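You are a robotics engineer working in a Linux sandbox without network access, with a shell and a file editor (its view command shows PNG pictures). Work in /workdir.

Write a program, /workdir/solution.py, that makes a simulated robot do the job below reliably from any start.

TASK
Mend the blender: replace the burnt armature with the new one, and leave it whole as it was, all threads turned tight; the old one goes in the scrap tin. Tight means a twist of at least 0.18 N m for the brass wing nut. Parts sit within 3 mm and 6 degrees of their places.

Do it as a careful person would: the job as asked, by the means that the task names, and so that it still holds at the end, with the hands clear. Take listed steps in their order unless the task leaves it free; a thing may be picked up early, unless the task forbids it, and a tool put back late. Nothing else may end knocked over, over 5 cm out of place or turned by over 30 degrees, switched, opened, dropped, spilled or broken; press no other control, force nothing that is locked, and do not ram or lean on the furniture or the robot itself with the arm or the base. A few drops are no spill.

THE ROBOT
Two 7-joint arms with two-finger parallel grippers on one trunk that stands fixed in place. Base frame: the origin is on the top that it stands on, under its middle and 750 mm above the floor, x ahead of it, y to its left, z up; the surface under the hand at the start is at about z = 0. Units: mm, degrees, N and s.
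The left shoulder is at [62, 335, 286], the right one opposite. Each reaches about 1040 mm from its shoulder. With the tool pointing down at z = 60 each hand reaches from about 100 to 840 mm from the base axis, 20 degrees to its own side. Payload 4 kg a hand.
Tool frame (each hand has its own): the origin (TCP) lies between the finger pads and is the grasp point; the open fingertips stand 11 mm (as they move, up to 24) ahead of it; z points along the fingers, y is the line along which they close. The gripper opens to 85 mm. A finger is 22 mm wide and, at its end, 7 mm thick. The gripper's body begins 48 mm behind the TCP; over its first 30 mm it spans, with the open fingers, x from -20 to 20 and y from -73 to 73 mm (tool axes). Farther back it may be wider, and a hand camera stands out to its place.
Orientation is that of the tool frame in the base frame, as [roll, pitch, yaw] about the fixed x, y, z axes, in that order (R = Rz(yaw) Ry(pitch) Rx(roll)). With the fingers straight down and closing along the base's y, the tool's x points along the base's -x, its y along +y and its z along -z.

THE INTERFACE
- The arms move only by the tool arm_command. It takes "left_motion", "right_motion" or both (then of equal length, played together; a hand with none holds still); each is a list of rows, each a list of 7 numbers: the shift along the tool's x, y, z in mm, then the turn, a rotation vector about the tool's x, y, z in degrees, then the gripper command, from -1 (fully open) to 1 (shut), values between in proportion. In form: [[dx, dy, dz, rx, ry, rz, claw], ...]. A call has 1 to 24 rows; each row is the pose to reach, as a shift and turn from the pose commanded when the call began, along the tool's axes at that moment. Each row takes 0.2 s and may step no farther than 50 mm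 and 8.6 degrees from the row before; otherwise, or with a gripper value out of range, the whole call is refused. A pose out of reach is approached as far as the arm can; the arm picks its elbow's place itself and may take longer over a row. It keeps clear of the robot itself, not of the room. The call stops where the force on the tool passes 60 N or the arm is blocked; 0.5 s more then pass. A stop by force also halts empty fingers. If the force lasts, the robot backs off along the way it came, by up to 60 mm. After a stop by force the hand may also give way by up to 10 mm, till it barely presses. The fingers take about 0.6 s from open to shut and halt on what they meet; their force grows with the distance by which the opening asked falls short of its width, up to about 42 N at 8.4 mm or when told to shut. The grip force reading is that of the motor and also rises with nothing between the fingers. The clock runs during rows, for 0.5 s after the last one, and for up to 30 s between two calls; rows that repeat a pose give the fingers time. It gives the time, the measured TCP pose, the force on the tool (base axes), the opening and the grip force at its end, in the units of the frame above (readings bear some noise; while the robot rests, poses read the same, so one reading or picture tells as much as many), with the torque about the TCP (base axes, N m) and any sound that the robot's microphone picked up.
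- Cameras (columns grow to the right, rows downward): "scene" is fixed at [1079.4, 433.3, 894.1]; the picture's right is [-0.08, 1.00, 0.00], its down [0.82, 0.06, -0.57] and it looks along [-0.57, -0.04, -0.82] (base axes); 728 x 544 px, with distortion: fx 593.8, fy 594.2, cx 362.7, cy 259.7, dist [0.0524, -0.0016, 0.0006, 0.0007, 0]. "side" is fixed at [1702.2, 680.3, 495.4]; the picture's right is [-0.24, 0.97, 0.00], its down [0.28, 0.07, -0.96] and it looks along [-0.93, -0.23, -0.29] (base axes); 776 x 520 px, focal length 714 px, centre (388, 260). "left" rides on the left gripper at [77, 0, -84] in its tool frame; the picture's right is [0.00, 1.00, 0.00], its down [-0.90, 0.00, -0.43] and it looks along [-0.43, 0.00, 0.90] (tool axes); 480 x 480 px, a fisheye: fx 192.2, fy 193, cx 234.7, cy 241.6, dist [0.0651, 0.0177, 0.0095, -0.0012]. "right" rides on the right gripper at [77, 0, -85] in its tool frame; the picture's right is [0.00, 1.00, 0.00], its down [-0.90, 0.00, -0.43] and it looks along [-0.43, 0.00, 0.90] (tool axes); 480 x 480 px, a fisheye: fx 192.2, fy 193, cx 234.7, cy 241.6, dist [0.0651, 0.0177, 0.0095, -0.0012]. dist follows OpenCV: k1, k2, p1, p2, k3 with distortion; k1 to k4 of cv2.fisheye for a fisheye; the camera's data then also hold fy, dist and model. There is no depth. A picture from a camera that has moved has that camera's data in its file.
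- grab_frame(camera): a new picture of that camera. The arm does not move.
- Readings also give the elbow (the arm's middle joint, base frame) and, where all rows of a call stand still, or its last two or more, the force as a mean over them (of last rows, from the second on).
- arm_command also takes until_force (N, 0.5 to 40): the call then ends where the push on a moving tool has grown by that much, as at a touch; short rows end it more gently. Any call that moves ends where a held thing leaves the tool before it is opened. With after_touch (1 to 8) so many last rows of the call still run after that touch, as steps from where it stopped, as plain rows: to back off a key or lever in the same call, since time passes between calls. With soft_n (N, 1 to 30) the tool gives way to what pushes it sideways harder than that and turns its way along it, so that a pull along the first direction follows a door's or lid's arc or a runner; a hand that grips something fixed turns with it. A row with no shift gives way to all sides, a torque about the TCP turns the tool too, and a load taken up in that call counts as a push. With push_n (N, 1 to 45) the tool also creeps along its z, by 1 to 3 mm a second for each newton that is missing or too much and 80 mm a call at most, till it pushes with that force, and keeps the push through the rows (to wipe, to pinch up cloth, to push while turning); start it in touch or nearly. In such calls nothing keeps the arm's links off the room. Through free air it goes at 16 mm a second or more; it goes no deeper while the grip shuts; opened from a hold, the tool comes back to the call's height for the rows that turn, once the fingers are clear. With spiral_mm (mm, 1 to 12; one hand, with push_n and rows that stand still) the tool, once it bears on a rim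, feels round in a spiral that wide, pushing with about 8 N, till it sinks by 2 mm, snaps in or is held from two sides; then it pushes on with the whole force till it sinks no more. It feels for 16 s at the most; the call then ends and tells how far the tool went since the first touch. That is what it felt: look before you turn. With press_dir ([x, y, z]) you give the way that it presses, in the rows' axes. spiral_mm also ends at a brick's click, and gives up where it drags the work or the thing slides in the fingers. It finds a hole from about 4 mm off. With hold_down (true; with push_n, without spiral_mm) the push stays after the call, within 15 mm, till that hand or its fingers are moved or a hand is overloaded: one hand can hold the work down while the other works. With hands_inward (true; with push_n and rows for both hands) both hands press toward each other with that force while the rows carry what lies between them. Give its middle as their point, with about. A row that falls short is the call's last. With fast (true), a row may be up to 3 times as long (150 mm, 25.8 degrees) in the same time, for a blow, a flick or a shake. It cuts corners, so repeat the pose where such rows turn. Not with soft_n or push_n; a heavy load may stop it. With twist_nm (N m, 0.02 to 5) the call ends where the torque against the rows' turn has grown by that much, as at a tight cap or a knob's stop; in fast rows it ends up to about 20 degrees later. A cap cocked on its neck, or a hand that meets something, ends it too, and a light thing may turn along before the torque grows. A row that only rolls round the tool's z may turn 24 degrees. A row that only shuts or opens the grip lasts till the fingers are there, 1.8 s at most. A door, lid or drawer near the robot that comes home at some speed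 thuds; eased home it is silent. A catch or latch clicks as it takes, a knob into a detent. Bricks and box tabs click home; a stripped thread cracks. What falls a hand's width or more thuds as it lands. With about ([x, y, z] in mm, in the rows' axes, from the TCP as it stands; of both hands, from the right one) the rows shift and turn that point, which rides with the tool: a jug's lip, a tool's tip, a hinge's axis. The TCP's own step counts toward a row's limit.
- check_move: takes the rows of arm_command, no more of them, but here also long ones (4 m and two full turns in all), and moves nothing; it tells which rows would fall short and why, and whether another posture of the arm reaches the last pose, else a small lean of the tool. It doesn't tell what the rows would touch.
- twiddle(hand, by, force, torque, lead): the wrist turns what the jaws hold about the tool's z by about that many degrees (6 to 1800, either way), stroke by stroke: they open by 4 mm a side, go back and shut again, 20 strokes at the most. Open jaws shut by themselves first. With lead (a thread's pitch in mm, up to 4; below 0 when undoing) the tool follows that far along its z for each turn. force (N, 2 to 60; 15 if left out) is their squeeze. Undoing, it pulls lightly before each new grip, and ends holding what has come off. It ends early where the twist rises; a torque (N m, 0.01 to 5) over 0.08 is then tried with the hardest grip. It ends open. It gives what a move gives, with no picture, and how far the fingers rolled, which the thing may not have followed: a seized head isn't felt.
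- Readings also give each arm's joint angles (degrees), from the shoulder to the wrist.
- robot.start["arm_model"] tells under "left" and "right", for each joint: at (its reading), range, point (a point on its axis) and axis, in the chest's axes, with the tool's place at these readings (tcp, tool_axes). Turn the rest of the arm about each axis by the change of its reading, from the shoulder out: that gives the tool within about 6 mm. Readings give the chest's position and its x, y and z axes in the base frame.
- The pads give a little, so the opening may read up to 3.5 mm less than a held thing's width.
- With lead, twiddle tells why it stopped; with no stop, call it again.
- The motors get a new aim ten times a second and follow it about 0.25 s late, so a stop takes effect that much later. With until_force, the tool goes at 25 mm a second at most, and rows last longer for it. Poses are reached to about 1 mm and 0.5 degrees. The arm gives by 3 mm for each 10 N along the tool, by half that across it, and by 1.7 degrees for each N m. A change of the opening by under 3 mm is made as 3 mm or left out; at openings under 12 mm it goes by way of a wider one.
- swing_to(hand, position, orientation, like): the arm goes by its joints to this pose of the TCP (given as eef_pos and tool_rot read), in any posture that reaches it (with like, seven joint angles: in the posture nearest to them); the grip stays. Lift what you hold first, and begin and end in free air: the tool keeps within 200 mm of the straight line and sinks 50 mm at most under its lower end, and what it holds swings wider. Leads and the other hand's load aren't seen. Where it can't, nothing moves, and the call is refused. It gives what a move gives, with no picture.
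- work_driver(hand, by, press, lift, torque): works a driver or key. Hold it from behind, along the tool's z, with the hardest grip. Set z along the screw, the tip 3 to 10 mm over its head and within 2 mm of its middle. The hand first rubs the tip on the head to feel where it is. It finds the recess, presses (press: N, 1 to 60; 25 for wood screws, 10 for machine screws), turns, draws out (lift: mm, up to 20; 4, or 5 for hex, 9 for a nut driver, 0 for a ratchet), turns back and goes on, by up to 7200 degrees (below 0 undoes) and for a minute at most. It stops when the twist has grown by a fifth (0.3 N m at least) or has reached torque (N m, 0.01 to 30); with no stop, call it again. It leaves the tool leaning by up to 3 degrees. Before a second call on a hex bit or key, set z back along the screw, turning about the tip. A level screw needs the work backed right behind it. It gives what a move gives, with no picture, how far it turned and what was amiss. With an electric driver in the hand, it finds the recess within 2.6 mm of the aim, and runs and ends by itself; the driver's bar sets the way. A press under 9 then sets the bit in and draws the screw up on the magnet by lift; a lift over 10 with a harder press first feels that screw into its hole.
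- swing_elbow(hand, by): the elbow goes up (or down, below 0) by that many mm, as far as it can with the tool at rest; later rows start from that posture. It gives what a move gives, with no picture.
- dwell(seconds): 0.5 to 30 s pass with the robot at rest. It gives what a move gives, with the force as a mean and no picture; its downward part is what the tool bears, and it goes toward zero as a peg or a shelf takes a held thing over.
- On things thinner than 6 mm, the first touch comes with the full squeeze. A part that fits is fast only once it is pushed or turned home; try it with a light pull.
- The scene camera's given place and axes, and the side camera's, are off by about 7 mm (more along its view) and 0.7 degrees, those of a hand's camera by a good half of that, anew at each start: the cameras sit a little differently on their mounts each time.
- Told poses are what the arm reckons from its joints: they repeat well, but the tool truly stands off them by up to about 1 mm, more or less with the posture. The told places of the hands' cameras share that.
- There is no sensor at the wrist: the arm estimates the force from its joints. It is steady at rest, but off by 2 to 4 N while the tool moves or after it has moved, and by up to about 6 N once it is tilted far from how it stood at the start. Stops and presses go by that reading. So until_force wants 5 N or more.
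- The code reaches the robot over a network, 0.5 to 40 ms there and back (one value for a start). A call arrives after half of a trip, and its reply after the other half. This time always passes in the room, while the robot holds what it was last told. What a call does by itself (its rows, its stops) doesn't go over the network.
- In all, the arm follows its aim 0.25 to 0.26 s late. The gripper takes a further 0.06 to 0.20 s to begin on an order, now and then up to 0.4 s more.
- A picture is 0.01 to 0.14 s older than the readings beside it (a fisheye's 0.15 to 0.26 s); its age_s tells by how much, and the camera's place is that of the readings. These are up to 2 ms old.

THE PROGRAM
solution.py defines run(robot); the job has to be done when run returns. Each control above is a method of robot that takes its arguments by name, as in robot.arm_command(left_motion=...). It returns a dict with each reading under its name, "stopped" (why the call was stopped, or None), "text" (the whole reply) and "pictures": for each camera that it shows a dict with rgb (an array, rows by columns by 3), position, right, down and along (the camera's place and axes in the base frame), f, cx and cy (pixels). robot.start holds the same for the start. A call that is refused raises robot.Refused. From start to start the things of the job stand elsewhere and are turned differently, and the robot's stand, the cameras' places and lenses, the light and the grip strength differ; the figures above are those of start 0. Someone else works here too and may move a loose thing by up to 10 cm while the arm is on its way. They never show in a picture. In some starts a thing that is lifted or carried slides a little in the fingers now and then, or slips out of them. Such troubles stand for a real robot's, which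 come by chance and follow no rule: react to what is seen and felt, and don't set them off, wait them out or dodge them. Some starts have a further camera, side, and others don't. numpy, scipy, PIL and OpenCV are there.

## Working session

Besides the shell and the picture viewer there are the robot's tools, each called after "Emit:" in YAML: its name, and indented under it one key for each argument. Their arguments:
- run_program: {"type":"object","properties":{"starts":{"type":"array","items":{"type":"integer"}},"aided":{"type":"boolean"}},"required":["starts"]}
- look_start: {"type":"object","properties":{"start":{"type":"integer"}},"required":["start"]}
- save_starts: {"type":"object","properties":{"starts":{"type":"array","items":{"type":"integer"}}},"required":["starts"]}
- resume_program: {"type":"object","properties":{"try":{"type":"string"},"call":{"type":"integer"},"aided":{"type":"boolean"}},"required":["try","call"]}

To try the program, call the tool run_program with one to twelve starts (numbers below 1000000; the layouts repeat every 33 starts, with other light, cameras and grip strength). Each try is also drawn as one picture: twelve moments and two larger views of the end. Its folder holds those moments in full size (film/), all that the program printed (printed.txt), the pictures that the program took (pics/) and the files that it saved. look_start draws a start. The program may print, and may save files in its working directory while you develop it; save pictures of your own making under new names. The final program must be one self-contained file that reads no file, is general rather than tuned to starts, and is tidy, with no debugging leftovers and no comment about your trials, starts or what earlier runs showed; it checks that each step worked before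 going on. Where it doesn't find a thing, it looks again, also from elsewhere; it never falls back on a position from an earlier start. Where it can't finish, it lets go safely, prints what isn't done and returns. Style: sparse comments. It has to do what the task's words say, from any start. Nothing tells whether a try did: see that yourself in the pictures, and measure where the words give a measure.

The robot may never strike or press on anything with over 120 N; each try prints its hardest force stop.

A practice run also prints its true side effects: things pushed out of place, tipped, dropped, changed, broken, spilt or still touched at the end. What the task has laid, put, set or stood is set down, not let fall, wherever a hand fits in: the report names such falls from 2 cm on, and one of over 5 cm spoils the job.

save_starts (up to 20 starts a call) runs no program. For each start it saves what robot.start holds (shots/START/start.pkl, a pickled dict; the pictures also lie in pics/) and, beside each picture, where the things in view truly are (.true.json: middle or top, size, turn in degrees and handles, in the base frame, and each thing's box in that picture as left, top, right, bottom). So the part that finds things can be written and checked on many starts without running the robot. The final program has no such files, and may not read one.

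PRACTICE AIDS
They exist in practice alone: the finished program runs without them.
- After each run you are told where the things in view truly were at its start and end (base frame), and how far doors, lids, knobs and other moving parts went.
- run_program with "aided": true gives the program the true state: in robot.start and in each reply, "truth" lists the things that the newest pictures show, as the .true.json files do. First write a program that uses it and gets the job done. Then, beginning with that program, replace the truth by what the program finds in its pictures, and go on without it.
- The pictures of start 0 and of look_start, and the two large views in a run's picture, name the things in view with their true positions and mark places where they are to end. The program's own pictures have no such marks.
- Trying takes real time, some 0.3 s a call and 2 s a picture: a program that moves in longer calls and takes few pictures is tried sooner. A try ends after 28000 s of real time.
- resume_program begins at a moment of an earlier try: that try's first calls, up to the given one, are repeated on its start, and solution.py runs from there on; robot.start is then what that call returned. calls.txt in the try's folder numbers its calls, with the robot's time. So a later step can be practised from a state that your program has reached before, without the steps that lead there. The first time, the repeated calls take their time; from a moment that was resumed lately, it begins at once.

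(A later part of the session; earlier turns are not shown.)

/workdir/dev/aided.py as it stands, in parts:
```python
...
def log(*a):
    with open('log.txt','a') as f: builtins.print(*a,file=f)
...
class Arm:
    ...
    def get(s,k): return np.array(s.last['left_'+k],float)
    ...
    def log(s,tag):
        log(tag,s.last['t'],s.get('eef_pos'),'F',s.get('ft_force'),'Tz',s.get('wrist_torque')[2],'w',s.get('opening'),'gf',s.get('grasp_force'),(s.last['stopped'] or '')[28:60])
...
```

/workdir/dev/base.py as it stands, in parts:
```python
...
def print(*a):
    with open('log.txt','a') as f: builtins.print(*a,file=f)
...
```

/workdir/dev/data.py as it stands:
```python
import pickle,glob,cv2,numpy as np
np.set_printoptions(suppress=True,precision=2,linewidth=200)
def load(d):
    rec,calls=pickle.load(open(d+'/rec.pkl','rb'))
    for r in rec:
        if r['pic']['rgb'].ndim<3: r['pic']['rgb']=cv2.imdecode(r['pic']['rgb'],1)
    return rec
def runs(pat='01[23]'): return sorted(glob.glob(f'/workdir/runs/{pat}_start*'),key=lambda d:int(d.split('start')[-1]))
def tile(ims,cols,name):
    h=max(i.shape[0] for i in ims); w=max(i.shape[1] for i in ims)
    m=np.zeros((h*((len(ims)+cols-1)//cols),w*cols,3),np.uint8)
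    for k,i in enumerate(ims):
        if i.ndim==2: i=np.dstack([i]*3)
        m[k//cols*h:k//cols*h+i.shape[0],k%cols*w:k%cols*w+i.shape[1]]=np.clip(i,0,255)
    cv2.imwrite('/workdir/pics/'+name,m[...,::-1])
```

View /workdir/pics/a.png

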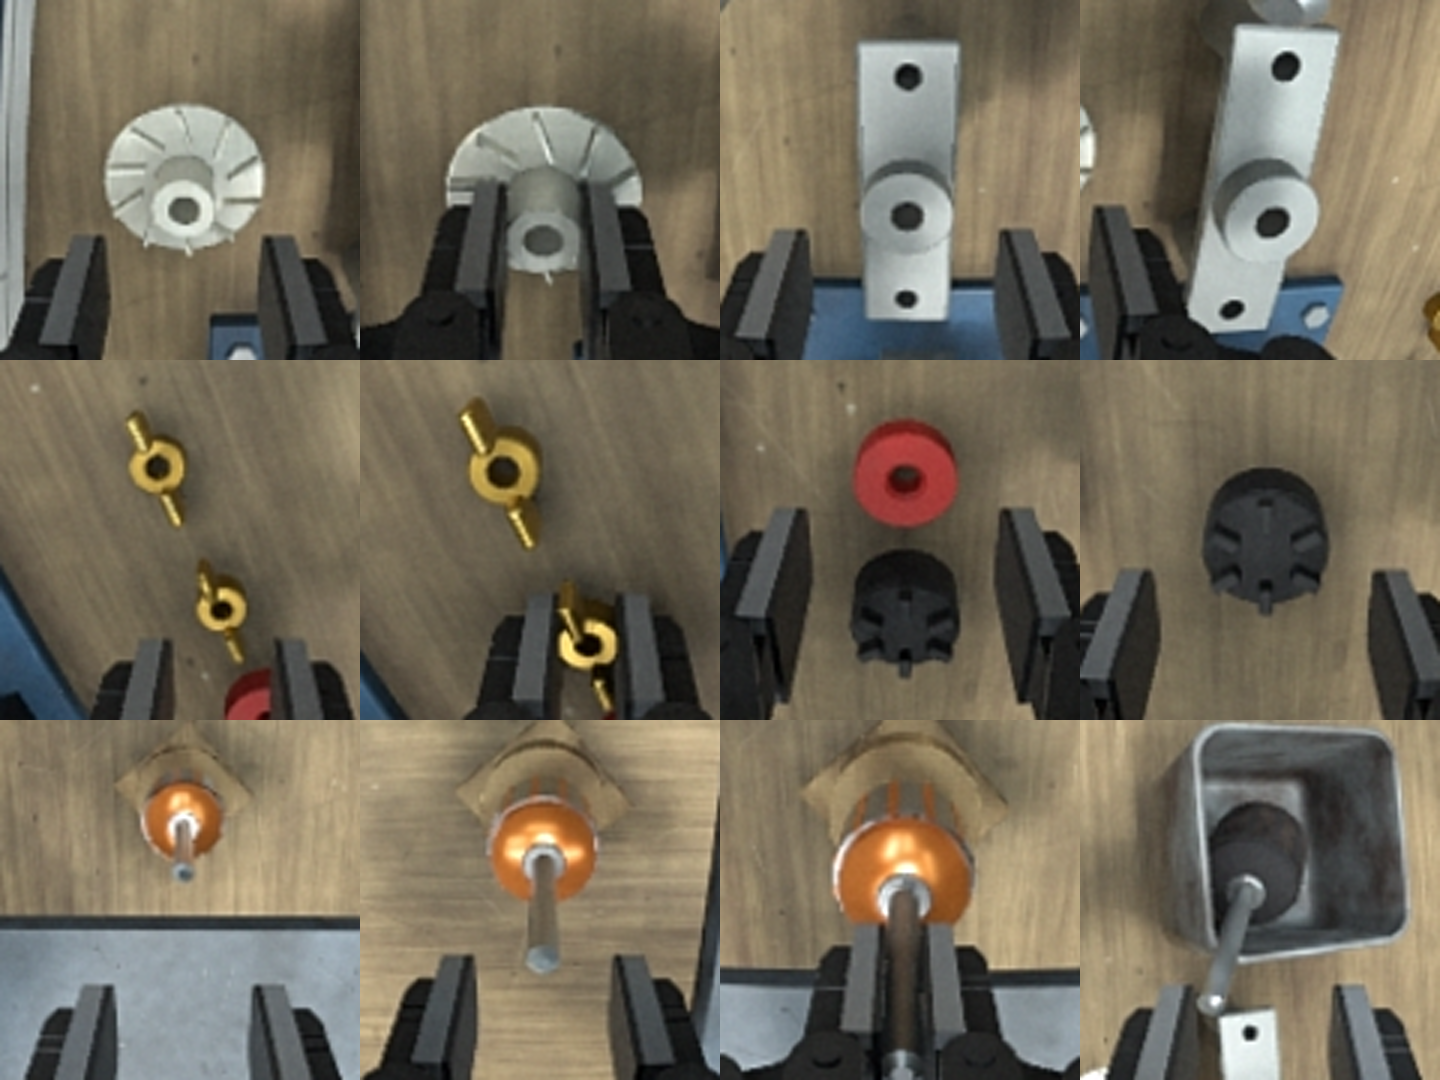

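```bash
cd /workdir/dev && cat > vis.py <<'E'
import cv2
import numpy as np
from scipy import ndimage
from scipy.optimize import least_squares
from scipy.spatial.transform import Rotation

UP = np.array([0.0, 0.0, 1.0])


def turn(yaw):
    return Rotation.from_euler('z', yaw, degrees=True).as_matrix()


def heading(yaw):
    return turn(yaw)[:, 0]


def at_height(p, z):
    return np.array([p[0], p[1], z], float)


def ramp(x, none, full):
    return np.clip((x - none) / (full - none), 0, 1).astype('f4')


def drum(radius, low, high, x=0.0, y=0.0):
    a = np.radians(np.arange(0, 360, 15))
    return np.concatenate([np.c_[x + radius * np.cos(a), y + radius * np.sin(a), a * 0 + z] for z in (low, high)])


def box(xs, ys, zs):
    return np.array([[x, y, z] for x in xs for y in ys for z in zs], float)


def slab(x, y, low, high):
    return box((-x, x), (-y, y), (low, high))


def fingertip(opening):
    return np.sqrt(55 ** 2 - (opening / 2 - 7) ** 2) - 31


def grid(centre, cells, step):
    g = np.arange(-cells, cells + 1) * step
    return centre + np.stack([*np.meshgrid(g, g), np.zeros((len(g), len(g)))], -1)


SOLID, HOLE, EITHER = 1, 2, 3


class View:
    def __init__(self, picture, mount=np.zeros(6), hand=None):
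        self.picture = picture
        self.mount = mount
        light = np.log(picture['rgb'].astype('f4') + 6)
        some = cv2.resize(light, None, fx=0.25, fy=0.25, interpolation=cv2.INTER_AREA).reshape(-1, 3)
        some = some[some.mean(1) > 3.8]
        warm = some[:, 0] - some[:, 2]
        cut = np.percentile(warm, [20, 95]).mean()
        for _ in range(5):
            cut = (np.median(warm[warm >= cut]) + np.median(warm[warm <= cut])) / 2
        wood = some[warm >= cut]
        self.light = light - np.median(wood - wood[:, 1:2], 0) - np.median(wood[:, 1])
        self.clear = np.ones(light.shape[:2], 'f4')
        if hand is not None:
            tcp, axes, opening = hand
            self.clear[:] = 0
            cv2.circle(self.clear, (round(picture['cx']), round(picture['cy'])), len(light) // 2 - 10, 1, -1)
            y, z = opening / 2, fingertip(opening)
            for side in (-1, 1):
                for piece in (box((-12.5, 12.5), (y - 1, y + 9.5), (z + 1, z - 40)),
                              np.r_[box((-12.5, 12.5), (y, y + 13), (z - 3,)), box((-16, 16), (y, y + 22), (z - 40,))],
                              np.r_[box((-16, 16), (y, y + 26), (z - 32,)), box((-22, 22), (0, 75), (-48, -78))]):
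                    outline = self.pixels(tcp + piece * [1, side, 1] @ axes.T)
                    cv2.fillConvexPoly(self.clear, cv2.convexHull(np.int32(outline * 16)), 0, shift=4)

    def frame(self, mount=None):
        mount = self.mount if mount is None else mount
        axes = np.c_[self.picture['right'], self.picture['down'], self.picture['along']]
        return self.picture['position'] + axes @ mount[:3], axes @ Rotation.from_rotvec(mount[3:6], degrees=True).as_matrix()

    def pixels(self, points, mount=None):
        pic = self.picture
        eye, axes = self.frame(mount)
        q = (points - eye) @ axes
        r = np.hypot(q[..., 0], q[..., 1]) + 1e-9
        t = np.arctan2(r, q[..., 2])
        k = list(pic.get('dist', ()))
        if pic.get('model') != 'fisheye':
            t, k = np.tan(np.minimum(t, 1.1)), k[:2]
        scale = t * np.polyval(k[::-1] + [1], t * t) / r
        return q[..., :2] * scale[..., None] * [pic['f'], pic.get('fy', pic['f'])] + [pic['cx'], pic['cy']]

    def sample(self, colour, points):
        uv = self.pixels(points).astype('f4')
        r, g, b = cv2.split(cv2.remap(self.light, uv, None, cv2.INTER_CUBIC))
        return colour(r - g, g - b, g), cv2.remap(self.clear, uv, None, cv2.INTER_LINEAR)

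    def match(self, look, at, yaws, reach, step, dbg=None):
        colour, band, pieces = look
        eye = self.frame()[0]
        middle = at + UP * np.mean([p[:, 2].mean() for p, kind in pieces if kind == SOLID])

        def cast(piece, yaw):
            rays = at + piece @ turn(yaw).T - eye
            return (eye + rays * (middle[2] - eye[2]) / rays[:, 2:] - middle)[:, :2] / step

        half = int(max(np.abs(cast(p, y)).max() for p, kind in pieces if kind == SOLID for y in yaws) + band / step + 4)
        slack = int(round(reach / step))
        like, clear = self.sample(colour, grid(middle, half + slack, step))
        scores = []
        for yaw in yaws:
            kinds = np.zeros((2 * half + 1,) * 2, 'u1')
            for piece, kind in pieces:
                cv2.fillConvexPoly(kinds, cv2.convexHull(np.int32((cast(piece, yaw) + half) * 16 + 0.5)), kind, shift=4)
            inside = kinds == SOLID
            around = (cv2.distanceTransform(np.uint8(~inside), cv2.DIST_L2, 5) * step <= band) & ~inside & (kinds != EITHER)
            means = []
            for zone in (inside, around):
                weight = cv2.GaussianBlur(zone.astype('f4'), (0, 0), 1.5) / max(zone.sum(), 1)
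                weight = weight.astype('f4')
                seen = cv2.matchTemplate(clear, weight, cv2.TM_CCORR)
                means.append((cv2.matchTemplate((like - 0.5) * clear, weight, cv2.TM_CCORR)) / np.maximum(seen, 0.4))
            scores.append(means[0] - means[1])
        k, row, col = np.unravel_index(np.argmax(scores), np.shape(scores))
        if dbg is not None:
            im=np.dstack([like*200+30]*3); im[...,2]*=clear
            kinds = np.zeros(like.shape, 'u1')
            for piece, kind in pieces:
                cv2.fillConvexPoly(kinds, cv2.convexHull(np.int32((cast(piece, yaws[k]) + half+[col,row]) * 16 + 0.5)), kind, shift=4)
            m=np.uint8(kinds==1); im[(m-cv2.erode(m,None))>0]=(255,0,0); dbg.append(cv2.resize(im,(220,220),interpolation=cv2.INTER_AREA))
        return float(scores[k][row, col]), at + np.array([col - slack, row - slack, 0]) * step, float(yaws[k])


def brass(red, yellow, bright):
    return ramp(yellow, 0.05, 0.35) * ramp(red, 0.35, 0.2)


def brass_on_steel(red, yellow, bright):
    return ramp(yellow, -0.05, 0.3) * ramp(red, 0.35, 0.2)


def scarlet(red, yellow, bright):
    return ramp(red, 0.2, 0.7) * ramp(yellow, 0.25, 0.05)


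def copper(red, yellow, bright):
    return ramp(red + yellow, 0.2, 0.6) * ramp(yellow, -0.05, 0.1)


def grey(red, yellow, bright):
    return ramp(red + yellow, -0.1, -0.35) * ramp(red + yellow, -0.85, -0.65)


def blue(red, yellow, bright):
    return ramp(red + yellow, -0.65, -0.9)


def black(red, yellow, bright):
    return ramp(red + yellow + bright, -0.6, -1.2) * ramp(red + yellow, -0.05, -0.2) * ramp(red + yellow, -0.95, -0.75)


def cream(red, yellow, bright):
    return ramp(red + yellow, -0.08, -0.28) * ramp(red + yellow, -0.85, -0.65) * ramp(bright, -0.5, -0.2)


def whiteness(red, yellow, bright):
    return ramp(2 * red + yellow + bright, -2.2, 0)


NUT = [(drum(6.8, 0, 10), SOLID), (box((5, 14.5), (-1.6, 1.6), (5, 15)), SOLID), (box((-5, -14.5), (-1.6, 1.6), (5, 15)), SOLID)]
LOOKS = {
    'bolt': (whiteness, 3.5, [(drum(4.8, 8, 10), SOLID)]),
    'stud': (brass_on_steel, 3.5, NUT + [(drum(2.8, 10, 12.5), HOLE)]),
    'nut': (brass, 4, NUT + [(drum(3, 10, 10), EITHER)]),
    'slinger': (scarlet, 4, [(drum(14, 0, 10), SOLID), (drum(5, 10, 10), EITHER)]),
    'coupler': (black, 4, [(drum(16.5, 0, 19), SOLID)]),
    'fan': (cream, 4, [(drum(23.5, 0, 3), SOLID), (drum(8.5, 0, 19), EITHER)]),
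    'bracket': (grey, 4, [(drum(7, 0, 36, 34), EITHER), (drum(7, 0, 36, -34), EITHER), (slab(43, 13, 36, 40), SOLID), (drum(12, 40, 49), SOLID)]),
    'plate': (blue, 12, [(slab(75, 55, 0, 8), SOLID), (slab(50, 40, 8, 90), HOLE), (slab(45, 15, 90, 167), EITHER)]),
    'tin': (grey, 8, [(slab(41, 41, 0, 80), SOLID)]),
    'new': (copper, 4, [(drum(21, 30, 80), EITHER), (drum(19, 88, 90), SOLID), (drum(7, 95, 97), HOLE), (drum(4, 97, 146), EITHER)]),
}
E
cat > t3.py <<'E'
from data import *
from vis import *
import time
M=np.array([595,494,0.])
dbg=[]
for d in runs()[3:6]:
    R=load(d); T=lambda x,n:[np.array(t['centre'])*[1,1,0] for t in sorted(x['truth'],key=lambda t:np.linalg.norm(np.array(t.get('centre',[0,0,0]))-x['pose'][0])) if n in t['name']][0]
    V=lambda x:View(x['pic'],hand=(*x['pose'],x['w']))
    G=lambda tag,k=0:[x for x in R if x['tag']==tag][k]
    def go(x,n,at,yaws,reach,step):
        t=time.time(); s,p,y=V(x).match(LOOKS[n],at,yaws,reach,step,dbg); print(n,x['tag'],round(s,2),p-at,y,round(time.time()-t,2))
    go(R[1],'plate',M,np.arange(0,180,5),30,2)
    go(R[1],'tin',T(R[1],'scrap'),np.arange(0,90,5),30,1)
    go(R[5],'bolt',M+turn(45)@[64,44,0],[0],8,.25)
    go(R[4],'stud',M+turn(45)@[34,0,124],[45],8,.25)
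    for n in ('fan','bracket','nut','slinger','coupler'):
        x=G('near '+n); go(x,n,T(x,n),[45] if n not in('nut',) else np.arange(0,180,5),6,.25)
    for n in ('nut','slinger','coupler'):
        x=G('raised '+n); go(x,n,T(x,n)+UP*20,[45] if n not in('nut',) else np.arange(0,180,5),6,.25)
    for t in ('seek new','near new'):
        x=G(t); go(x,'new',T(x,'new'),[0],8,.25)
tile(dbg,7,'a.png')
E
python t3.py
```

```text
plate survey 0.02 [12. -2.  0.] 55.0 0.15
tin survey 0.76 [ 7. 11.  0.] 45.0 0.14
bolt cal 0.25 [2.75 8.   0.  ] 0.0 0.01
stud cal 0.5 [ 8. -3.  0.] 45.0 0.02
fan near fan 0.81 [4. 6. 0.] 45.0 0.03
bracket near bracket 0.81 [1.5 6.  0. ] 45.0 0.04
nut near nut 0.79 [5.25 6.   0.  ] 45.0 0.26
slinger near slinger 0.82 [3. 6. 0.] 45.0 0.01
coupler near coupler 0.81 [3. 6. 0.] 45.0 0.02
nut raised nut 0.71 [5.25 5.75 0.  ] 45.0 0.25
slinger raised slinger 0.84 [3.75 6.   0.  ] 45.0 0.01
coupler raised coupler 0.83 [3.75 6.   0.  ] 45.0 0.02
new seek new 0.51 [6. 8. 0.] 0.0 0.02
new near new 0.47 [ 8.   -5.25  0.  ] 0.0 0.02
plate survey 0.1 [ 10. -12.   0.] 55.0 0.12
tin survey 0.77 [ 3. -1.  0.] 45.0 0.12
bolt cal 0.4 [ 0.5  -0.25  0.  ] 0.0 0.01
stud cal 0.67 [-0.75 -0.5   0.  ] 45.0 0.01
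fan near fan 0.89 [ 1.25 -0.5   0.  ] 45.0 0.02
bracket near bracket 0.88 [ 1.25 -1.5   0.  ] 45.0 0.03
nut near nut 0.81 [ 0.5  -0.75  0.  ] 45.0 0.23
slinger near slinger 0.91 [ 0.75 -1.    0.  ] 45.0 0.01
coupler near coupler 0.86 [ 0.75 -1.5   0.  ] 45.0 0.02
nut raised nut 0.71 [ 0.25 -0.5   0.  ] 45.0 0.23
slinger raised slinger 0.82 [ 0.25 -1.25  0.  ] 45.0 0.01
coupler raised coupler 0.84 [ 0.25 -0.25  0.  ] 45.0 0.02
new seek new 0.71 [5.25 2.   0.  ] 0.0 0.02
new near new 0.67 [ 3.75 -4.75  0.  ] 0.0 0.02
plate survey 0.06 [ 6. -8.  0.] 60.0 0.13
tin survey 0.74 [0. 4. 0.] 45.0 0.14
bolt cal 0.33 [-3.25  2.75  0.  ] 0.0 0.01
stud cal 0.6 [1.  2.5 0. ] 45.0 0.01
fan near fan 0.88 [-1.75  1.25  0.  ] 45.0 0.02
bracket near bracket 0.84 [-2.    0.25  0.  ] 45.0 0.03
nut near nut 0.78 [-1.5  1.   0. ] 45.0 0.25
slinger near slinger 0.9 [-2.5  0.   0. ] 45.0 0.02
coupler near coupler 0.87 [-2.25  0.    0.  ] 45.0 0.02
nut raised nut 0.67 [-1.75  0.25  0.  ] 40.0 0.25
slinger raised slinger 0.74 [-2.5  -1.25  0.  ] 45.0 0.01
coupler raised coupler 0.85 [-1.5  0.   0. ] 45.0 0.02
new seek new 0.66 [0.5  4.25 0.  ] 0.0 0.02
new near new 0.66 [ 4.5  -2.25  0.  ] 0.0 0.02
```

View /workdir/pics/a.png

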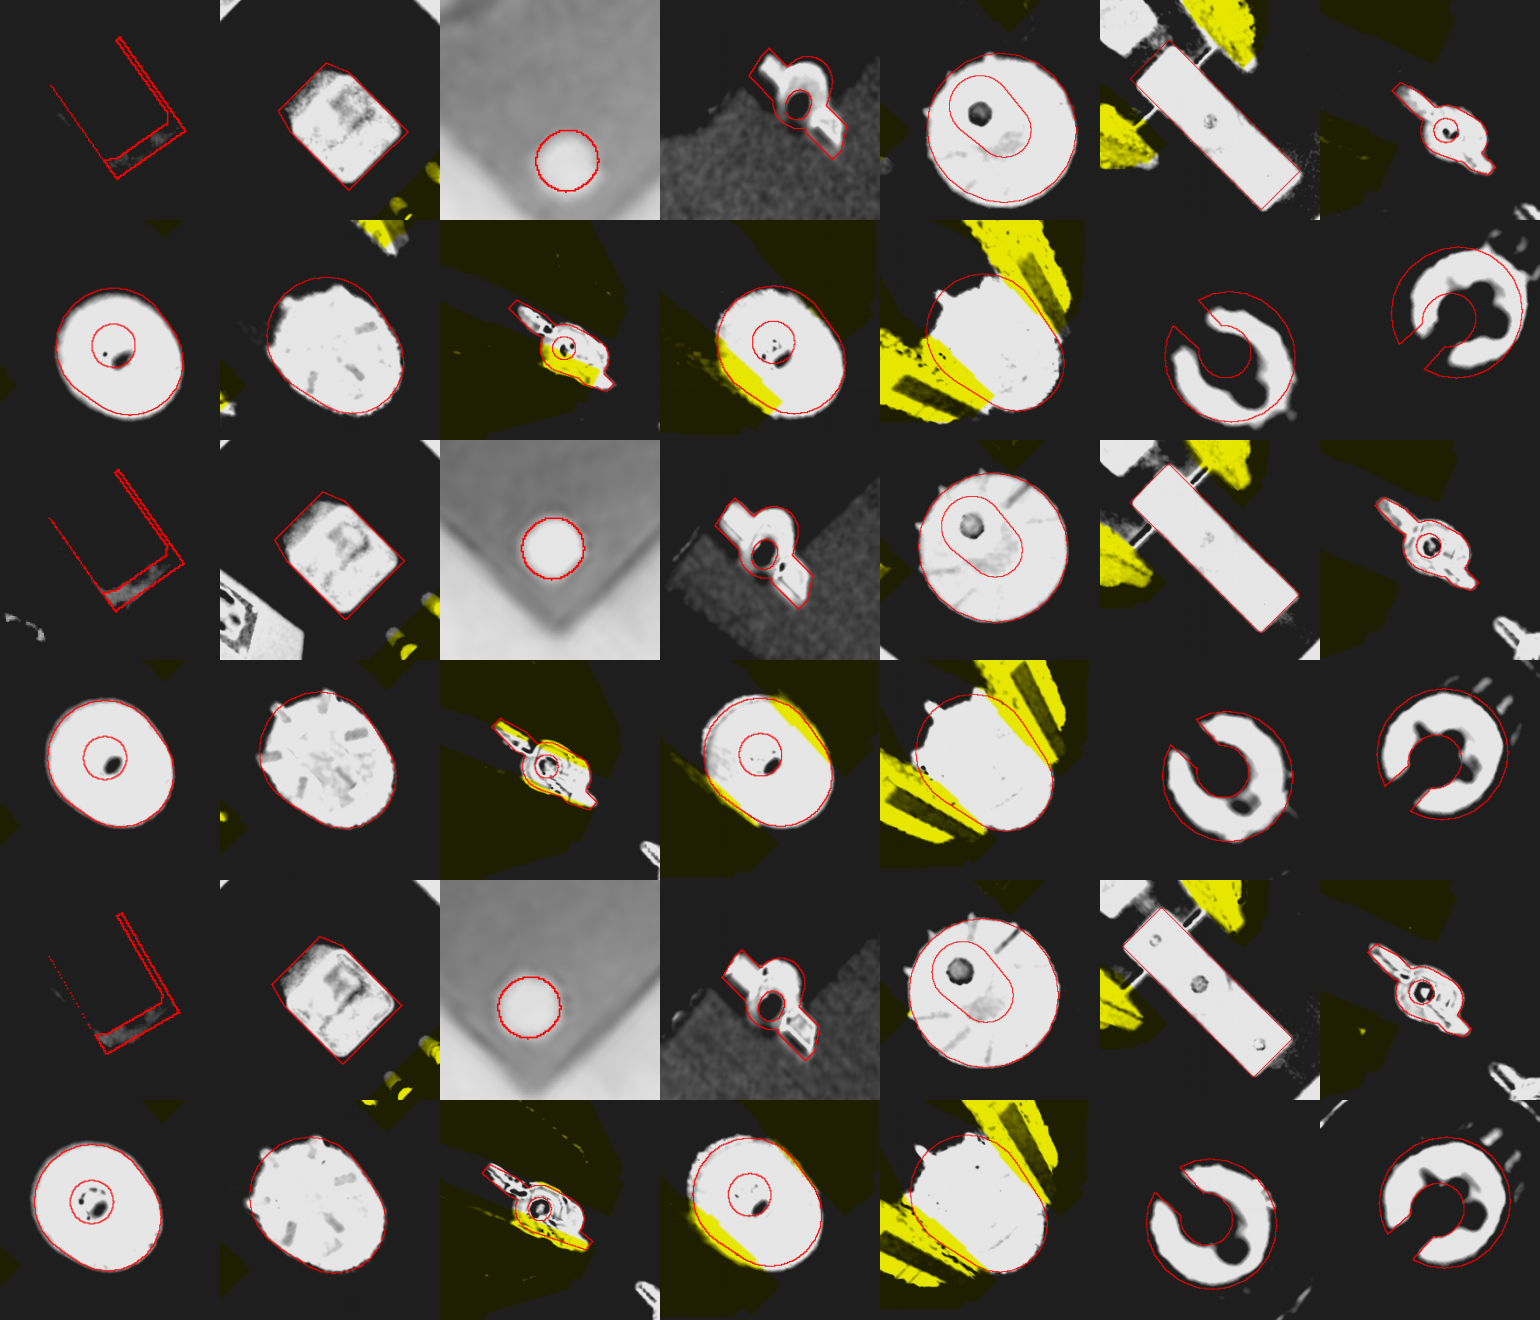

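```bash
cd /workdir/dev && cat > t4.py <<'E'
from data import *
from vis import *
M=np.array([595,494,0.])
f=lambda r,y,b:np.dstack([r,y,b])
for d in runs():
    R=load(d); v=View(R[5]['pic']); v1=View(R[1]['pic'])
    print(d[-8:],*[np.median(vv.sample(f,grid(M+turn(45)@p,3,1))[0],(0,1)) for vv,p in ((v,[66,20,8]),(v,[68,-10,8]),(v1,[66,20,8]),(v1,[64,44,10]),(v,[64,44,10]))])
for s in range(200,220):
    st=pickle.load(open(f'../shots/{s}/start.pkl','rb')); o=[]
    for c in('scene','left'):
        x=View(st['pictures'][c]).sample(f,grid(M+8*UP,45,2))[0].reshape(-1,3); k=np.argsort(x[:,0]+x[:,1])[:1200]; o+=[np.median(x[k],0)]
    print(s,*o)
E
python t4.py
```

```text
2_start0 [-0.32 -0.4   0.01] [-0.32 -0.41 -0.07] [-0.31 -0.39  0.01] [-0.13 -0.29  0.4 ] [-0.07 -0.27  0.55]
2_start1 [-0.33 -0.41 -0.06] [-0.33 -0.41 -0.09] [-0.32 -0.4  -0.06] [-0.27 -0.37 -0.06] [-0.27 -0.36 -0.11]
2_start2 [-0.31 -0.4  -0.01] [-0.32 -0.39 -0.02] [-0.33 -0.41 -0.01] [-0.22 -0.34  0.27] [-0.21 -0.33  0.02]
3_start3 [-0.28 -0.37 -0.05] [-0.32 -0.4  -0.11] [-0.27 -0.37 -0.06] [-0.27 -0.37 -0.  ] [-0.29 -0.37 -0.05]
3_start4 [-0.35 -0.41 -0.07] [-0.34 -0.41 -0.12] [-0.34 -0.41 -0.07] [-0.14 -0.26  0.52] [-0.1  -0.23  0.53]
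3_start5 [-0.32 -0.41 -0.04] [-0.34 -0.42 -0.07] [-0.31 -0.4  -0.03] [-0.2  -0.31  0.35] [-0.2  -0.32  0.26]
3_start6 [-0.34 -0.43 -0.14] [-0.32 -0.42 -0.14] [-0.3  -0.41 -0.1 ] [-0.22 -0.33  0.08] [-0.18 -0.3   0.24]
3_start7 [-0.34 -0.42 -0.17] [-0.3  -0.39 -0.23] [-0.31 -0.4  -0.16] [-0.23 -0.32 -0.16] [-0.22 -0.35 -0.17]
3_start8 [-0.34 -0.42 -0.04] [-0.33 -0.42 -0.08] [-0.32 -0.4  -0.05] [-0.19 -0.3   0.23] [-0.17 -0.28  0.33]
3_start9 [-0.34 -0.43 -0.16] [-0.34 -0.43 -0.18] [-0.32 -0.42 -0.21] [-0.19 -0.29  0.21] [-0.16 -0.26  0.49]
_start10 [-0.3  -0.4   0.01] [-0.32 -0.4  -0.05] [-0.3  -0.39  0.03] [-0.19 -0.33  0.41] [-0.19 -0.31  0.52]
_start11 [-0.33 -0.43 -0.11] [-0.33 -0.43 -0.12] [-0.34 -0.44 -0.15] [-0.19 -0.31  0.36] [-0.18 -0.29  0.51]
_start12 [-0.32 -0.41 -0.01] [-0.34 -0.42 -0.08] [-0.33 -0.41 -0.04] [-0.16 -0.31  0.56] [-0.15 -0.3   0.67]
_start13 [-0.34 -0.43 -0.12] [-0.34 -0.43 -0.16] [-0.34 -0.42 -0.11] [-0.28 -0.38 -0.15] [-0.27 -0.37 -0.15]
_start14 [-0.36 -0.43 -0.13] [-0.35 -0.42 -0.11] [-0.34 -0.4  -0.08] [-0.13 -0.26  0.56] [-0.11 -0.22  0.53]
200 [-0.47 -0.48 -0.31] [-0.43 -0.45 -0.2 ]
201 [-0.47 -0.48 -0.34] [-0.39 -0.43 -0.15]
202 [-0.45 -0.48 -0.29] [-0.37 -0.41 -0.16]
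203 [-0.38 -0.43 -0.28] [-0.38 -0.41 -0.16]
204 [-0.46 -0.48 -0.31] [-0.38 -0.43 -0.19]
205 [-0.47 -0.47 -0.26] [-0.43 -0.45 -0.21]
206 [-0.32 -0.41 -0.15] [-0.39 -0.42 -0.15]
207 [-0.45 -0.47 -0.32] [-0.42 -0.45 -0.23]
208 [-0.48 -0.48 -0.33] [-0.38 -0.43 -0.15]
209 [-0.37 -0.44 -0.25] [-0.41 -0.44 -0.2 ]
210 [-0.46 -0.49 -0.3 ] [-0.39 -0.43 -0.16]
211 [-0.38 -0.44 -0.32] [-0.39 -0.42 -0.17]
212 [-0.45 -0.47 -0.41] [-0.43 -0.44 -0.18]
213 [-0.38 -0.44 -0.23] [-0.44 -0.46 -0.23]
214 [-0.33 -0.41 -0.13] [-0.44 -0.45 -0.18]
215 [-0.47 -0.47 -0.3 ] [-0.37 -0.4  -0.14]
216 [-0.46 -0.48 -0.44] [-0.36 -0.4  -0.16]
217 [-0.48 -0.48 -0.34] [-0.41 -0.44 -0.2 ]
218 [-0.49 -0.47 -0.27] [-0.43 -0.44 -0.21]
219 [-0.49 -0.49 -0.32] [-0.42 -0.44 -0.19]
```

```bash
cd /workdir/dev && python - <<'E'
s=open('vis.py').read()
s=s.replace("return ramp(red + yellow, -0.65, -0.9)","return ramp(2 * red + yellow, -0.75, -1.0)")
s=s.replace("return ramp(red + yellow, -0.1, -0.35) * ramp(red + yellow, -0.85, -0.65)","return ramp(red + yellow, -0.1, -0.3) * (1 - blue(red, yellow, bright))")
s=s.replace("* ramp(red + yellow, -0.85, -0.65) * ramp(bright, -0.5, -0.2)","* (1 - blue(red, yellow, bright)) * ramp(bright, -0.5, -0.2)")
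s=s.replace(" * ramp(red + yellow, -0.95, -0.75)","")
s=s.replace("ramp(2 * red + yellow + bright, -2.2, 0)","ramp(2 * red + yellow + bright, -1.6, 0)")
s=s.replace("(drum(19, 88, 90), SOLID), (drum(7, 95, 97), HOLE), (drum(4, 97, 146), EITHER)","(drum(19, 76, 78), SOLID), (drum(13, 84, 84), EITHER), (drum(6, 85, 86), HOLE), (drum(4, 86, 146), EITHER)").replace("drum(21, 30, 80)","drum(21, 30, 66)")
s+='''

def wood(red, yellow, bright):
    return ramp(np.hypot(red, yellow), 0.2, 0.1)


BOLTS = [np.array([64.0 * u, 44.0 * v, 0]) for u in (-1, 1) for v in (-1, 1)]
STUDS = [np.array([34.0 * u, 0, 124]) for u in (1, -1)]


def hidden(eye, point, height, x, y):
    crossing = point + (eye - point) * (height - point[2]) / (eye[2] - point[2])
    return abs(crossing[0]) < x and abs(crossing[1]) < y


def marks(view, place, yaw, reach, nuts, dbg=None):
    eye = (view.frame()[0] - place) @ turn(yaw)
    wanted = [('bolt', p, 9, 0.2) for p in BOLTS if not hidden(eye, p + 9 * UP, 84, 49, 40)]
    if nuts:
        wanted += [('stud', p, 9, 0.4) for p in STUDS if not hidden(eye, p + 5 * UP, 160, 26, 26)]
    found = []
    for name, point, rise, least in wanted:
        score, spot, _ = view.match(LOOKS[name], place + turn(yaw) @ point, [yaw], reach, 0.2, dbg)
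        if score > least:
            found.append((view, point + rise * UP, view.pixels(spot + rise * UP)))
        else: print('weak',name,score)
    return found


def adjust(found, x):
    def misfit(x):
        place = at_height(x[6:8], 0)
        return np.concatenate([view.pixels(place + turn(x[8]) @ point, x[:6]) - pixel for view, point, pixel in found] + [x[:3] * 0.05, x[3:6] * 0.4])
    fit = least_squares(misfit, x, loss='soft_l1', f_scale=0.5)
    return fit.x, fit.fun[:-6]
'''
open('vis.py','w').write(s)
E
cat > t5.py <<'E'
from data import *
from vis import *
import time
M=np.array([595,494,0.])
out={}
for d in runs():
    R=load(d); t0=time.time()
    R=[x for x in R if x['tag'] in('survey','cal')]
    x=np.array([0,0,0,0,0,0,600,490,45.]); found=[]
    for r in R[:3]:
        v=View(r['pic'],x[:6],(*r['pose'],r['w'])); s,p,y=v.match(LOOKS['plate'],at_height(x[6:8],0),x[8]+np.arange(-9,10,1.5),30,1); 
        found+=[(v,b,v.pixels(p+turn(y)@b)) for b in BOLTS]
        print('   ',round(s,2),p-M,y,end='')
    x,e=adjust(found,x); print(); print('   ',x,e.std())
    for reach in (7,3):
        found=[]
        for r in R: found+=marks(View(r['pic'],x[:6],(*r['pose'],r['w'])),at_height(x[6:8],0),x[8],reach,True)
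        x,e=adjust(found,x)
    print(d[-8:],len(found),x,e.std().round(2),np.abs(e).max().round(2),round(time.time()-t0,1)); out[d]=x
pickle.dump(out,open('cal.pkl','wb'))
X=np.array(list(out.values())); print(X.mean(0),X.std(0))
E
python t5.py
```

```text
    0.48 [5. 0. 0.] 45.0    0.52 [ 3. -5.  0.] 45.0    0.46 [-5.  2.  0.] 42.0
    [ -3.92  -2.16  -1.13   0.06   0.01   0.11 596.12 493.97  44.33] 0.8656995571764011
weak stud 0.21202561259269714
weak stud 0.17271605134010315
weak stud 0.12065327167510986
weak stud 0.2086840569972992
weak stud 0.16741204261779785
weak stud 0.11757105588912964
2_start0 24 [ -2.47   0.69   6.66   0.33  -0.24  -0.04 594.68 494.72  44.76] 0.19 0.48 1.1
    0.41 [ -3. -12.   0.] 48.0    0.46 [-4. -1.  0.] 45.0    0.33 [ 0. 10.  0.] 42.0
    [ -1.55  -3.92  -1.44   0.01   1.06   0.31 596.19 491.52  45.88] 1.63232971866338
weak bolt 0.1987958699464798
weak stud 0.3219696879386902
weak stud 0.03703245520591736
weak stud 0.07408210635185242
weak stud 0.06083446741104126
weak stud 0.33534109592437744
weak bolt 0.1994551569223404
weak stud 0.32909899950027466
weak stud 0.03826072812080383
weak stud 0.07488822937011719
weak stud 0.06120038032531738
weak stud 0.33690592646598816
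2_start1 21 [  3.58   0.2    0.12   0.22   0.28   0.18 594.88 494.18  45.44] 0.23 0.61 1.1
    0.46 [ 0. -8.  0.] 45.0    0.53 [-3. -1.  0.] 45.0    0.33 [1. 9. 0.] 42.0
    [ -0.12  -2.77  -1.92   0.13   0.59   0.52 596.75 493.31  44.07] 0.9537815563376199
weak stud 0.2162964642047882
weak stud 0.08798417448997498
weak bolt 0.15619349479675293
weak stud 0.10509458184242249
weak stud 0.2511582672595978
weak stud 0.21160998940467834
weak stud 0.08452251553535461
weak bolt 0.1229063868522644
weak stud 0.10098043084144592
weak stud 0.24126069247722626
2_start2 22 [  3.26  -3.08   4.8   -0.05   0.06  -0.03 594.97 494.25  45.03] 0.24 0.73 1.1
    0.38 [-7. -3.  0.] 46.5    0.38 [4. 4. 0.] 45.0    0.28 [9. 2. 0.] 43.5
    [  0.48   1.41   1.15  -0.36   0.63   0.5  597.49 492.58  44.83] 0.9874245183131021
weak bolt 0.1763610988855362
weak stud 0.22464576363563538
weak stud 0.01601111888885498
weak stud 0.04637551307678223
weak bolt 0.17383301258087158
weak stud 0.016809523105621338
weak stud 0.10075774788856506
weak bolt 0.17629678547382355
weak stud 0.23118948936462402
weak stud 0.016550064086914062
weak stud 0.045886099338531494
weak bolt 0.17427824437618256
weak stud 0.017136424779891968
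weak stud 0.1010766327381134
3_start3 22 [  3.16   6.74   3.91  -0.08   0.07   0.01 595.35 494.28  45.04] 0.26 0.61 1.1
    0.39 [ 4. -4.  0.] 46.5    0.49 [ 2. -6.  0.] 45.0    0.3 [-8.  2.  0.] 42.0
    [ -5.96  -4.07  -1.28  -0.05   0.33   0.28 595.39 492.37  45.01] 1.2973390608699542
weak stud 0.059183359146118164
weak stud 0.12586629390716553
weak stud 0.22191590070724487
weak stud 0.30356186628341675
weak stud 0.06004786491394043
weak stud 0.12242630124092102
weak stud 0.22266575694084167
weak stud 0.3047730326652527
3_start4 25 [ -0.18   1.29   2.57   0.37  -0.32  -0.13 594.76 494.22  45.24] 0.21 0.48 1.1
    0.41 [-1. -8.  0.] 45.0    0.45 [-3. -2.  0.] 45.0    0.29 [-1.  7.  0.] 42.0
    [ -1.09  -2.95  -1.72   0.05   0.65   0.24 595.45 492.47  44.33] 0.9816850221904978
weak stud 0.28031232953071594
weak stud 0.1138603687286377
weak stud 0.04994070529937744
weak stud 0.074461430311203
weak stud 0.22999173402786255
weak stud 0.27806979417800903
weak stud 0.11385494470596313
weak stud 0.04899290204048157
weak stud 0.07234585285186768
weak stud 0.22637420892715454
3_start5 24 [  1.41   0.13   2.98   0.28   0.22   0.06 594.48 494.3   45.07] 0.24 0.67 1.1
    0.35 [ -1. -11.   0.] 45.0    0.42 [-4. -5.  0.] 45.0    0.27 [-6.  7.  0.] 42.0
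    [ -1.94  -4.92  -2.44   0.06   0.55   0.6  593.8  491.23  43.88] 1.2592583754120248
weak bolt 0.1502642035484314
weak bolt 0.1732877492904663
weak bolt 0.16556210815906525
weak stud 0.27953827381134033
weak stud 0.08188077807426453
weak stud 0.04347369074821472
weak bolt 0.1552102118730545
weak stud 0.08726802468299866
weak stud 0.2546035051345825
weak bolt 0.15102842450141907
weak bolt 0.1733262687921524
weak bolt 0.16711542010307312
weak stud 0.2865922152996063
weak stud 0.0851810872554779
weak stud 0.048693567514419556
weak bolt 0.15574119985103607
weak stud 0.0892244279384613
weak stud 0.26031577587127686
3_start6 20 [ -0.85  -1.28  -2.86   0.09   0.59   0.31 594.82 493.95  45.17] 0.26 0.63 1.1
    0.36 [ 7. -8.  0.] 49.5    0.42 [ -1. -10.   0.] 45.0    0.28 [-12.   3.   0.] 42.0
    [ -6.17  -5.35  -3.14   0.17   0.19   0.12 594.56 492.31  45.26] 1.7120696613092952
weak bolt 0.17553335428237915
weak bolt 0.15957239270210266
weak bolt 0.17649950087070465
weak stud 0.35197487473487854
weak stud 0.015244930982589722
weak stud 0.05109262466430664
weak bolt 0.1817384511232376
weak bolt 0.12517906725406647
weak stud 0.15722376108169556
weak stud 0.14129739999771118
weak bolt 0.17538687586784363
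weak bolt 0.15914806723594666
weak bolt 0.17573319375514984
weak stud 0.35564935207366943
weak stud 0.015588849782943726
weak stud 0.05175170302391052
weak bolt 0.1818784922361374
weak bolt 0.12530209124088287
weak stud 0.15770244598388672
weak stud 0.14159232378005981
3_start7 19 [ -2.46  -3.25  -2.25   0.17  -0.12   0.04 594.48 494.38  44.88] 0.27 0.79 1.1
    0.4 [  3. -11.   0.] 45.0    0.49 [-4. -8.  0.] 45.0    0.34 [-7.  7.  0.] 42.0
    [ -2.86  -6.04  -3.     0.17   0.54   0.26 594.9  491.15  44.21] 1.105822454894247
weak stud 0.3417593240737915
weak stud 0.1396726369857788
weak stud 0.061895787715911865
weak bolt 0.17338313162326813
weak stud 0.15985694527626038
weak stud 0.3585438132286072
weak stud 0.14558058977127075
weak stud 0.06612521409988403
weak bolt 0.17473767697811127
weak stud 0.16473126411437988
3_start8 24 [ -1.23  -0.38  -3.65   0.4    0.33   0.15 594.85 494.09  44.72] 0.23 0.65 1.1
    0.36 [-2. -4.  0.] 46.5    0.44 [ 2. -2.  0.] 45.0    0.35 [-4.  2.  0.] 42.0
    [ -4.45  -2.33  -0.16  -0.26   0.51   0.42 594.49 491.99  45.04] 1.400164989817056
weak bolt 0.12906715273857117
weak bolt 0.1793687641620636
weak bolt 0.16469700634479523
weak stud 0.2812414765357971
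weak stud 0.048243433237075806
weak stud 0.23922766745090485
weak bolt 0.13778969645500183
weak bolt 0.15512804687023163
weak stud 0.2546209990978241
weak stud 0.2786414623260498
weak bolt 0.12961030006408691
weak bolt 0.17840144038200378
weak bolt 0.1649027168750763
weak stud 0.2880060076713562
weak stud 0.04909980297088623
weak stud 0.2358887642621994
weak bolt 0.13802139461040497
weak bolt 0.1561458557844162
weak stud 0.257066011428833
weak stud 0.281615287065506
3_start9 19 [  1.55  -0.36   0.    -0.44  -0.16  -0.08 594.68 494.76  45.09] 0.18 0.45 1.1
    0.41 [ 4. -5.  0.] 45.0    0.44 [ 3. -6.  0.] 45.0    0.27 [-1.  6.  0.] 42.0
    [ -3.22  -2.69  -1.86   0.15   0.47   0.3  597.87 493.23  44.19] 1.2009330277778354
weak bolt 0.18077638745307922
weak stud 0.36457520723342896
weak stud 0.07030579447746277
weak stud 0.0886220633983612
weak stud 0.03192904591560364
weak stud 0.21039870381355286
weak bolt 0.18092265725135803
weak stud 0.3691272735595703
weak stud 0.07118290662765503
weak stud 0.08823773264884949
weak stud 0.032041341066360474
weak stud 0.21081393957138062
_start10 23 [ -1.1   -1.05  -1.19  -0.16   0.02   0.03 595.62 493.47  44.53] 0.42 1.04 1.1
    0.41 [-1. -7.  0.] 48.0    0.49 [-1. -2.  0.] 45.0    0.39 [-3.  6.  0.] 42.0
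    [ -3.21  -3.08  -1.12  -0.05   0.66   0.29 595.52 492.54  45.51] 1.5130240123964034
weak stud 0.18333861231803894
weak stud 0.1619235873222351
weak stud 0.14932769536972046
weak stud 0.3651297986507416
weak stud 0.18213200569152832
weak stud 0.1590961515903473
weak stud 0.14579394459724426
weak stud 0.35569334030151367
_start11 25 [ -0.32  -1.96   2.37  -0.08   0.3    0.2  594.47 494.51  45.11] 0.29 0.74 1.1
    0.4 [ 1. -5.  0.] 45.0    0.48 [ 1. -6.  0.] 45.0    0.34 [-5.  3.  0.] 42.0
    [ -4.11  -3.13  -1.48  -0.03   0.41   0.29 594.74 492.01  44.16] 1.1226468963337508
weak stud 0.33758947253227234
weak stud 0.1568509340286255
weak stud 0.08947265148162842
weak bolt 0.17497633397579193
weak bolt 0.16720841825008392
weak stud 0.1232745349407196
weak stud 0.3190176486968994
weak stud 0.3411937355995178
weak stud 0.15902340412139893
weak stud 0.0879276692867279
weak bolt 0.1736965924501419
weak bolt 0.16650931537151337
weak stud 0.12373557686805725
weak stud 0.3196913003921509
_start12 22 [ -0.59   0.97   1.     0.19  -0.16   0.04 594.29 494.47  44.7 ] 0.34 0.96 1.1
    0.41 [ 1. -1.  0.] 46.5    0.53 [ 4. -1.  0.] 45.0    0.35 [0. 3. 0.] 42.0
    [ -3.54  -1.14  -0.13  -0.14   0.37   0.23 597.28 493.64  44.98] 1.186849873829317
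weak stud 0.10319405794143677
weak stud 0.06876698136329651
weak stud 0.22360971570014954
weak stud 0.10196873545646667
weak stud 0.06748047471046448
weak stud 0.21851035952568054
_start13 26 [  0.23   2.44   5.6    0.21  -0.02  -0.04 596.16 494.88  45.14] 0.38 0.75 1.1
    0.39 [ 0. -6.  0.] 46.5    0.47 [-1. -4.  0.] 45.0    0.32 [-6.  4.  0.] 42.0
    [ -3.94  -3.41  -1.14  -0.04   0.51   0.24 594.27 492.05  45.14] 1.2986002548567572
weak stud 0.13746562600135803
weak stud 0.0348658561706543
weak stud 0.18573737144470215
weak stud 0.3476003110408783
weak stud 0.14223399758338928
weak stud 0.03550341725349426
weak stud 0.18806812167167664
weak stud 0.3546311855316162
_start14 25 [ -2.03  -0.35  -2.02  -0.04   0.29   0.28 594.67 495.01  44.83] 0.26 0.64 1.1
[  0.13   0.05   1.2    0.09   0.08   0.07 594.88 494.37  44.98] [1.96 2.33 3.13 0.22 0.25 0.13 0.48 0.38 0.23]
```

```bash
cd /workdir/dev && python - <<'E'
s=open('vis.py').read()
s=s.replace("return ramp(yellow, -0.05, 0.3) * ramp(red, 0.35, 0.2)","return ramp(yellow, -0.15, 0.35) * ramp(red, 0.35, 0.2)")
s=s.replace("    if nuts:\n","    if nuts and eye[2] < 320:\n").replace("('bolt', p, 9, 0.2)","('bolt', p, 9, 0.1)").replace("('stud', p, 9, 0.4)","('stud', p, 9, 0.25)").replace("        else: print('weak',name,score)\n","")
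open('vis.py','w').write(s)
E
cat > t6.py <<'E'
from data import *
from vis import *
C=pickle.load(open('cal.pkl','rb')); dbg=[]
for d in runs()[3:8:2]:
    R=load(d); x=C[d]
    for r in R[:2]+R[4:6]:
        v=View(r['pic'],x[:6],(*r['pose'],r['w'])); v.match(LOOKS['plate'],at_height(x[6:8],0),[x[8]],0,1,dbg)
    for r in R[4:6]:
        v=View(r['pic'],x[:6],(*r['pose'],r['w'])); marks(v,at_height(x[6:8],0),x[8],3,True,dbg)
    for r in R[43:46]:
        v=View(r['pic'],x[:6],(*r['pose'],r['w'])); N=[at_height(t['centre'],0) for t in r['truth'] if 'new' in t['name']][0]; s,p,_=v.match(LOOKS['new'],N,[0],8,.25,dbg); print(s,p-N)
    dbg+= [np.zeros((220,220,3))]*(-len(dbg)%7)
tile(dbg,7,'a.png')
E
python t6.py
```

```text
0.6906766295433044 [1.5  1.25 0.  ]
0.7736903429031372 [1.   0.25 0.  ]
0.70895916223526 [1.   1.25 0.  ]
0.7358390688896179 [0.75 0.5  0.  ]
0.8015204668045044 [-0.25 -0.5   0.  ]
0.7587933540344238 [0.5  0.25 0.  ]
0.7495654225349426 [1.   1.25 0.  ]
0.7715009450912476 [ 0.25 -0.25  0.  ]
0.7212797403335571 [0.5  0.75 0.  ]
```

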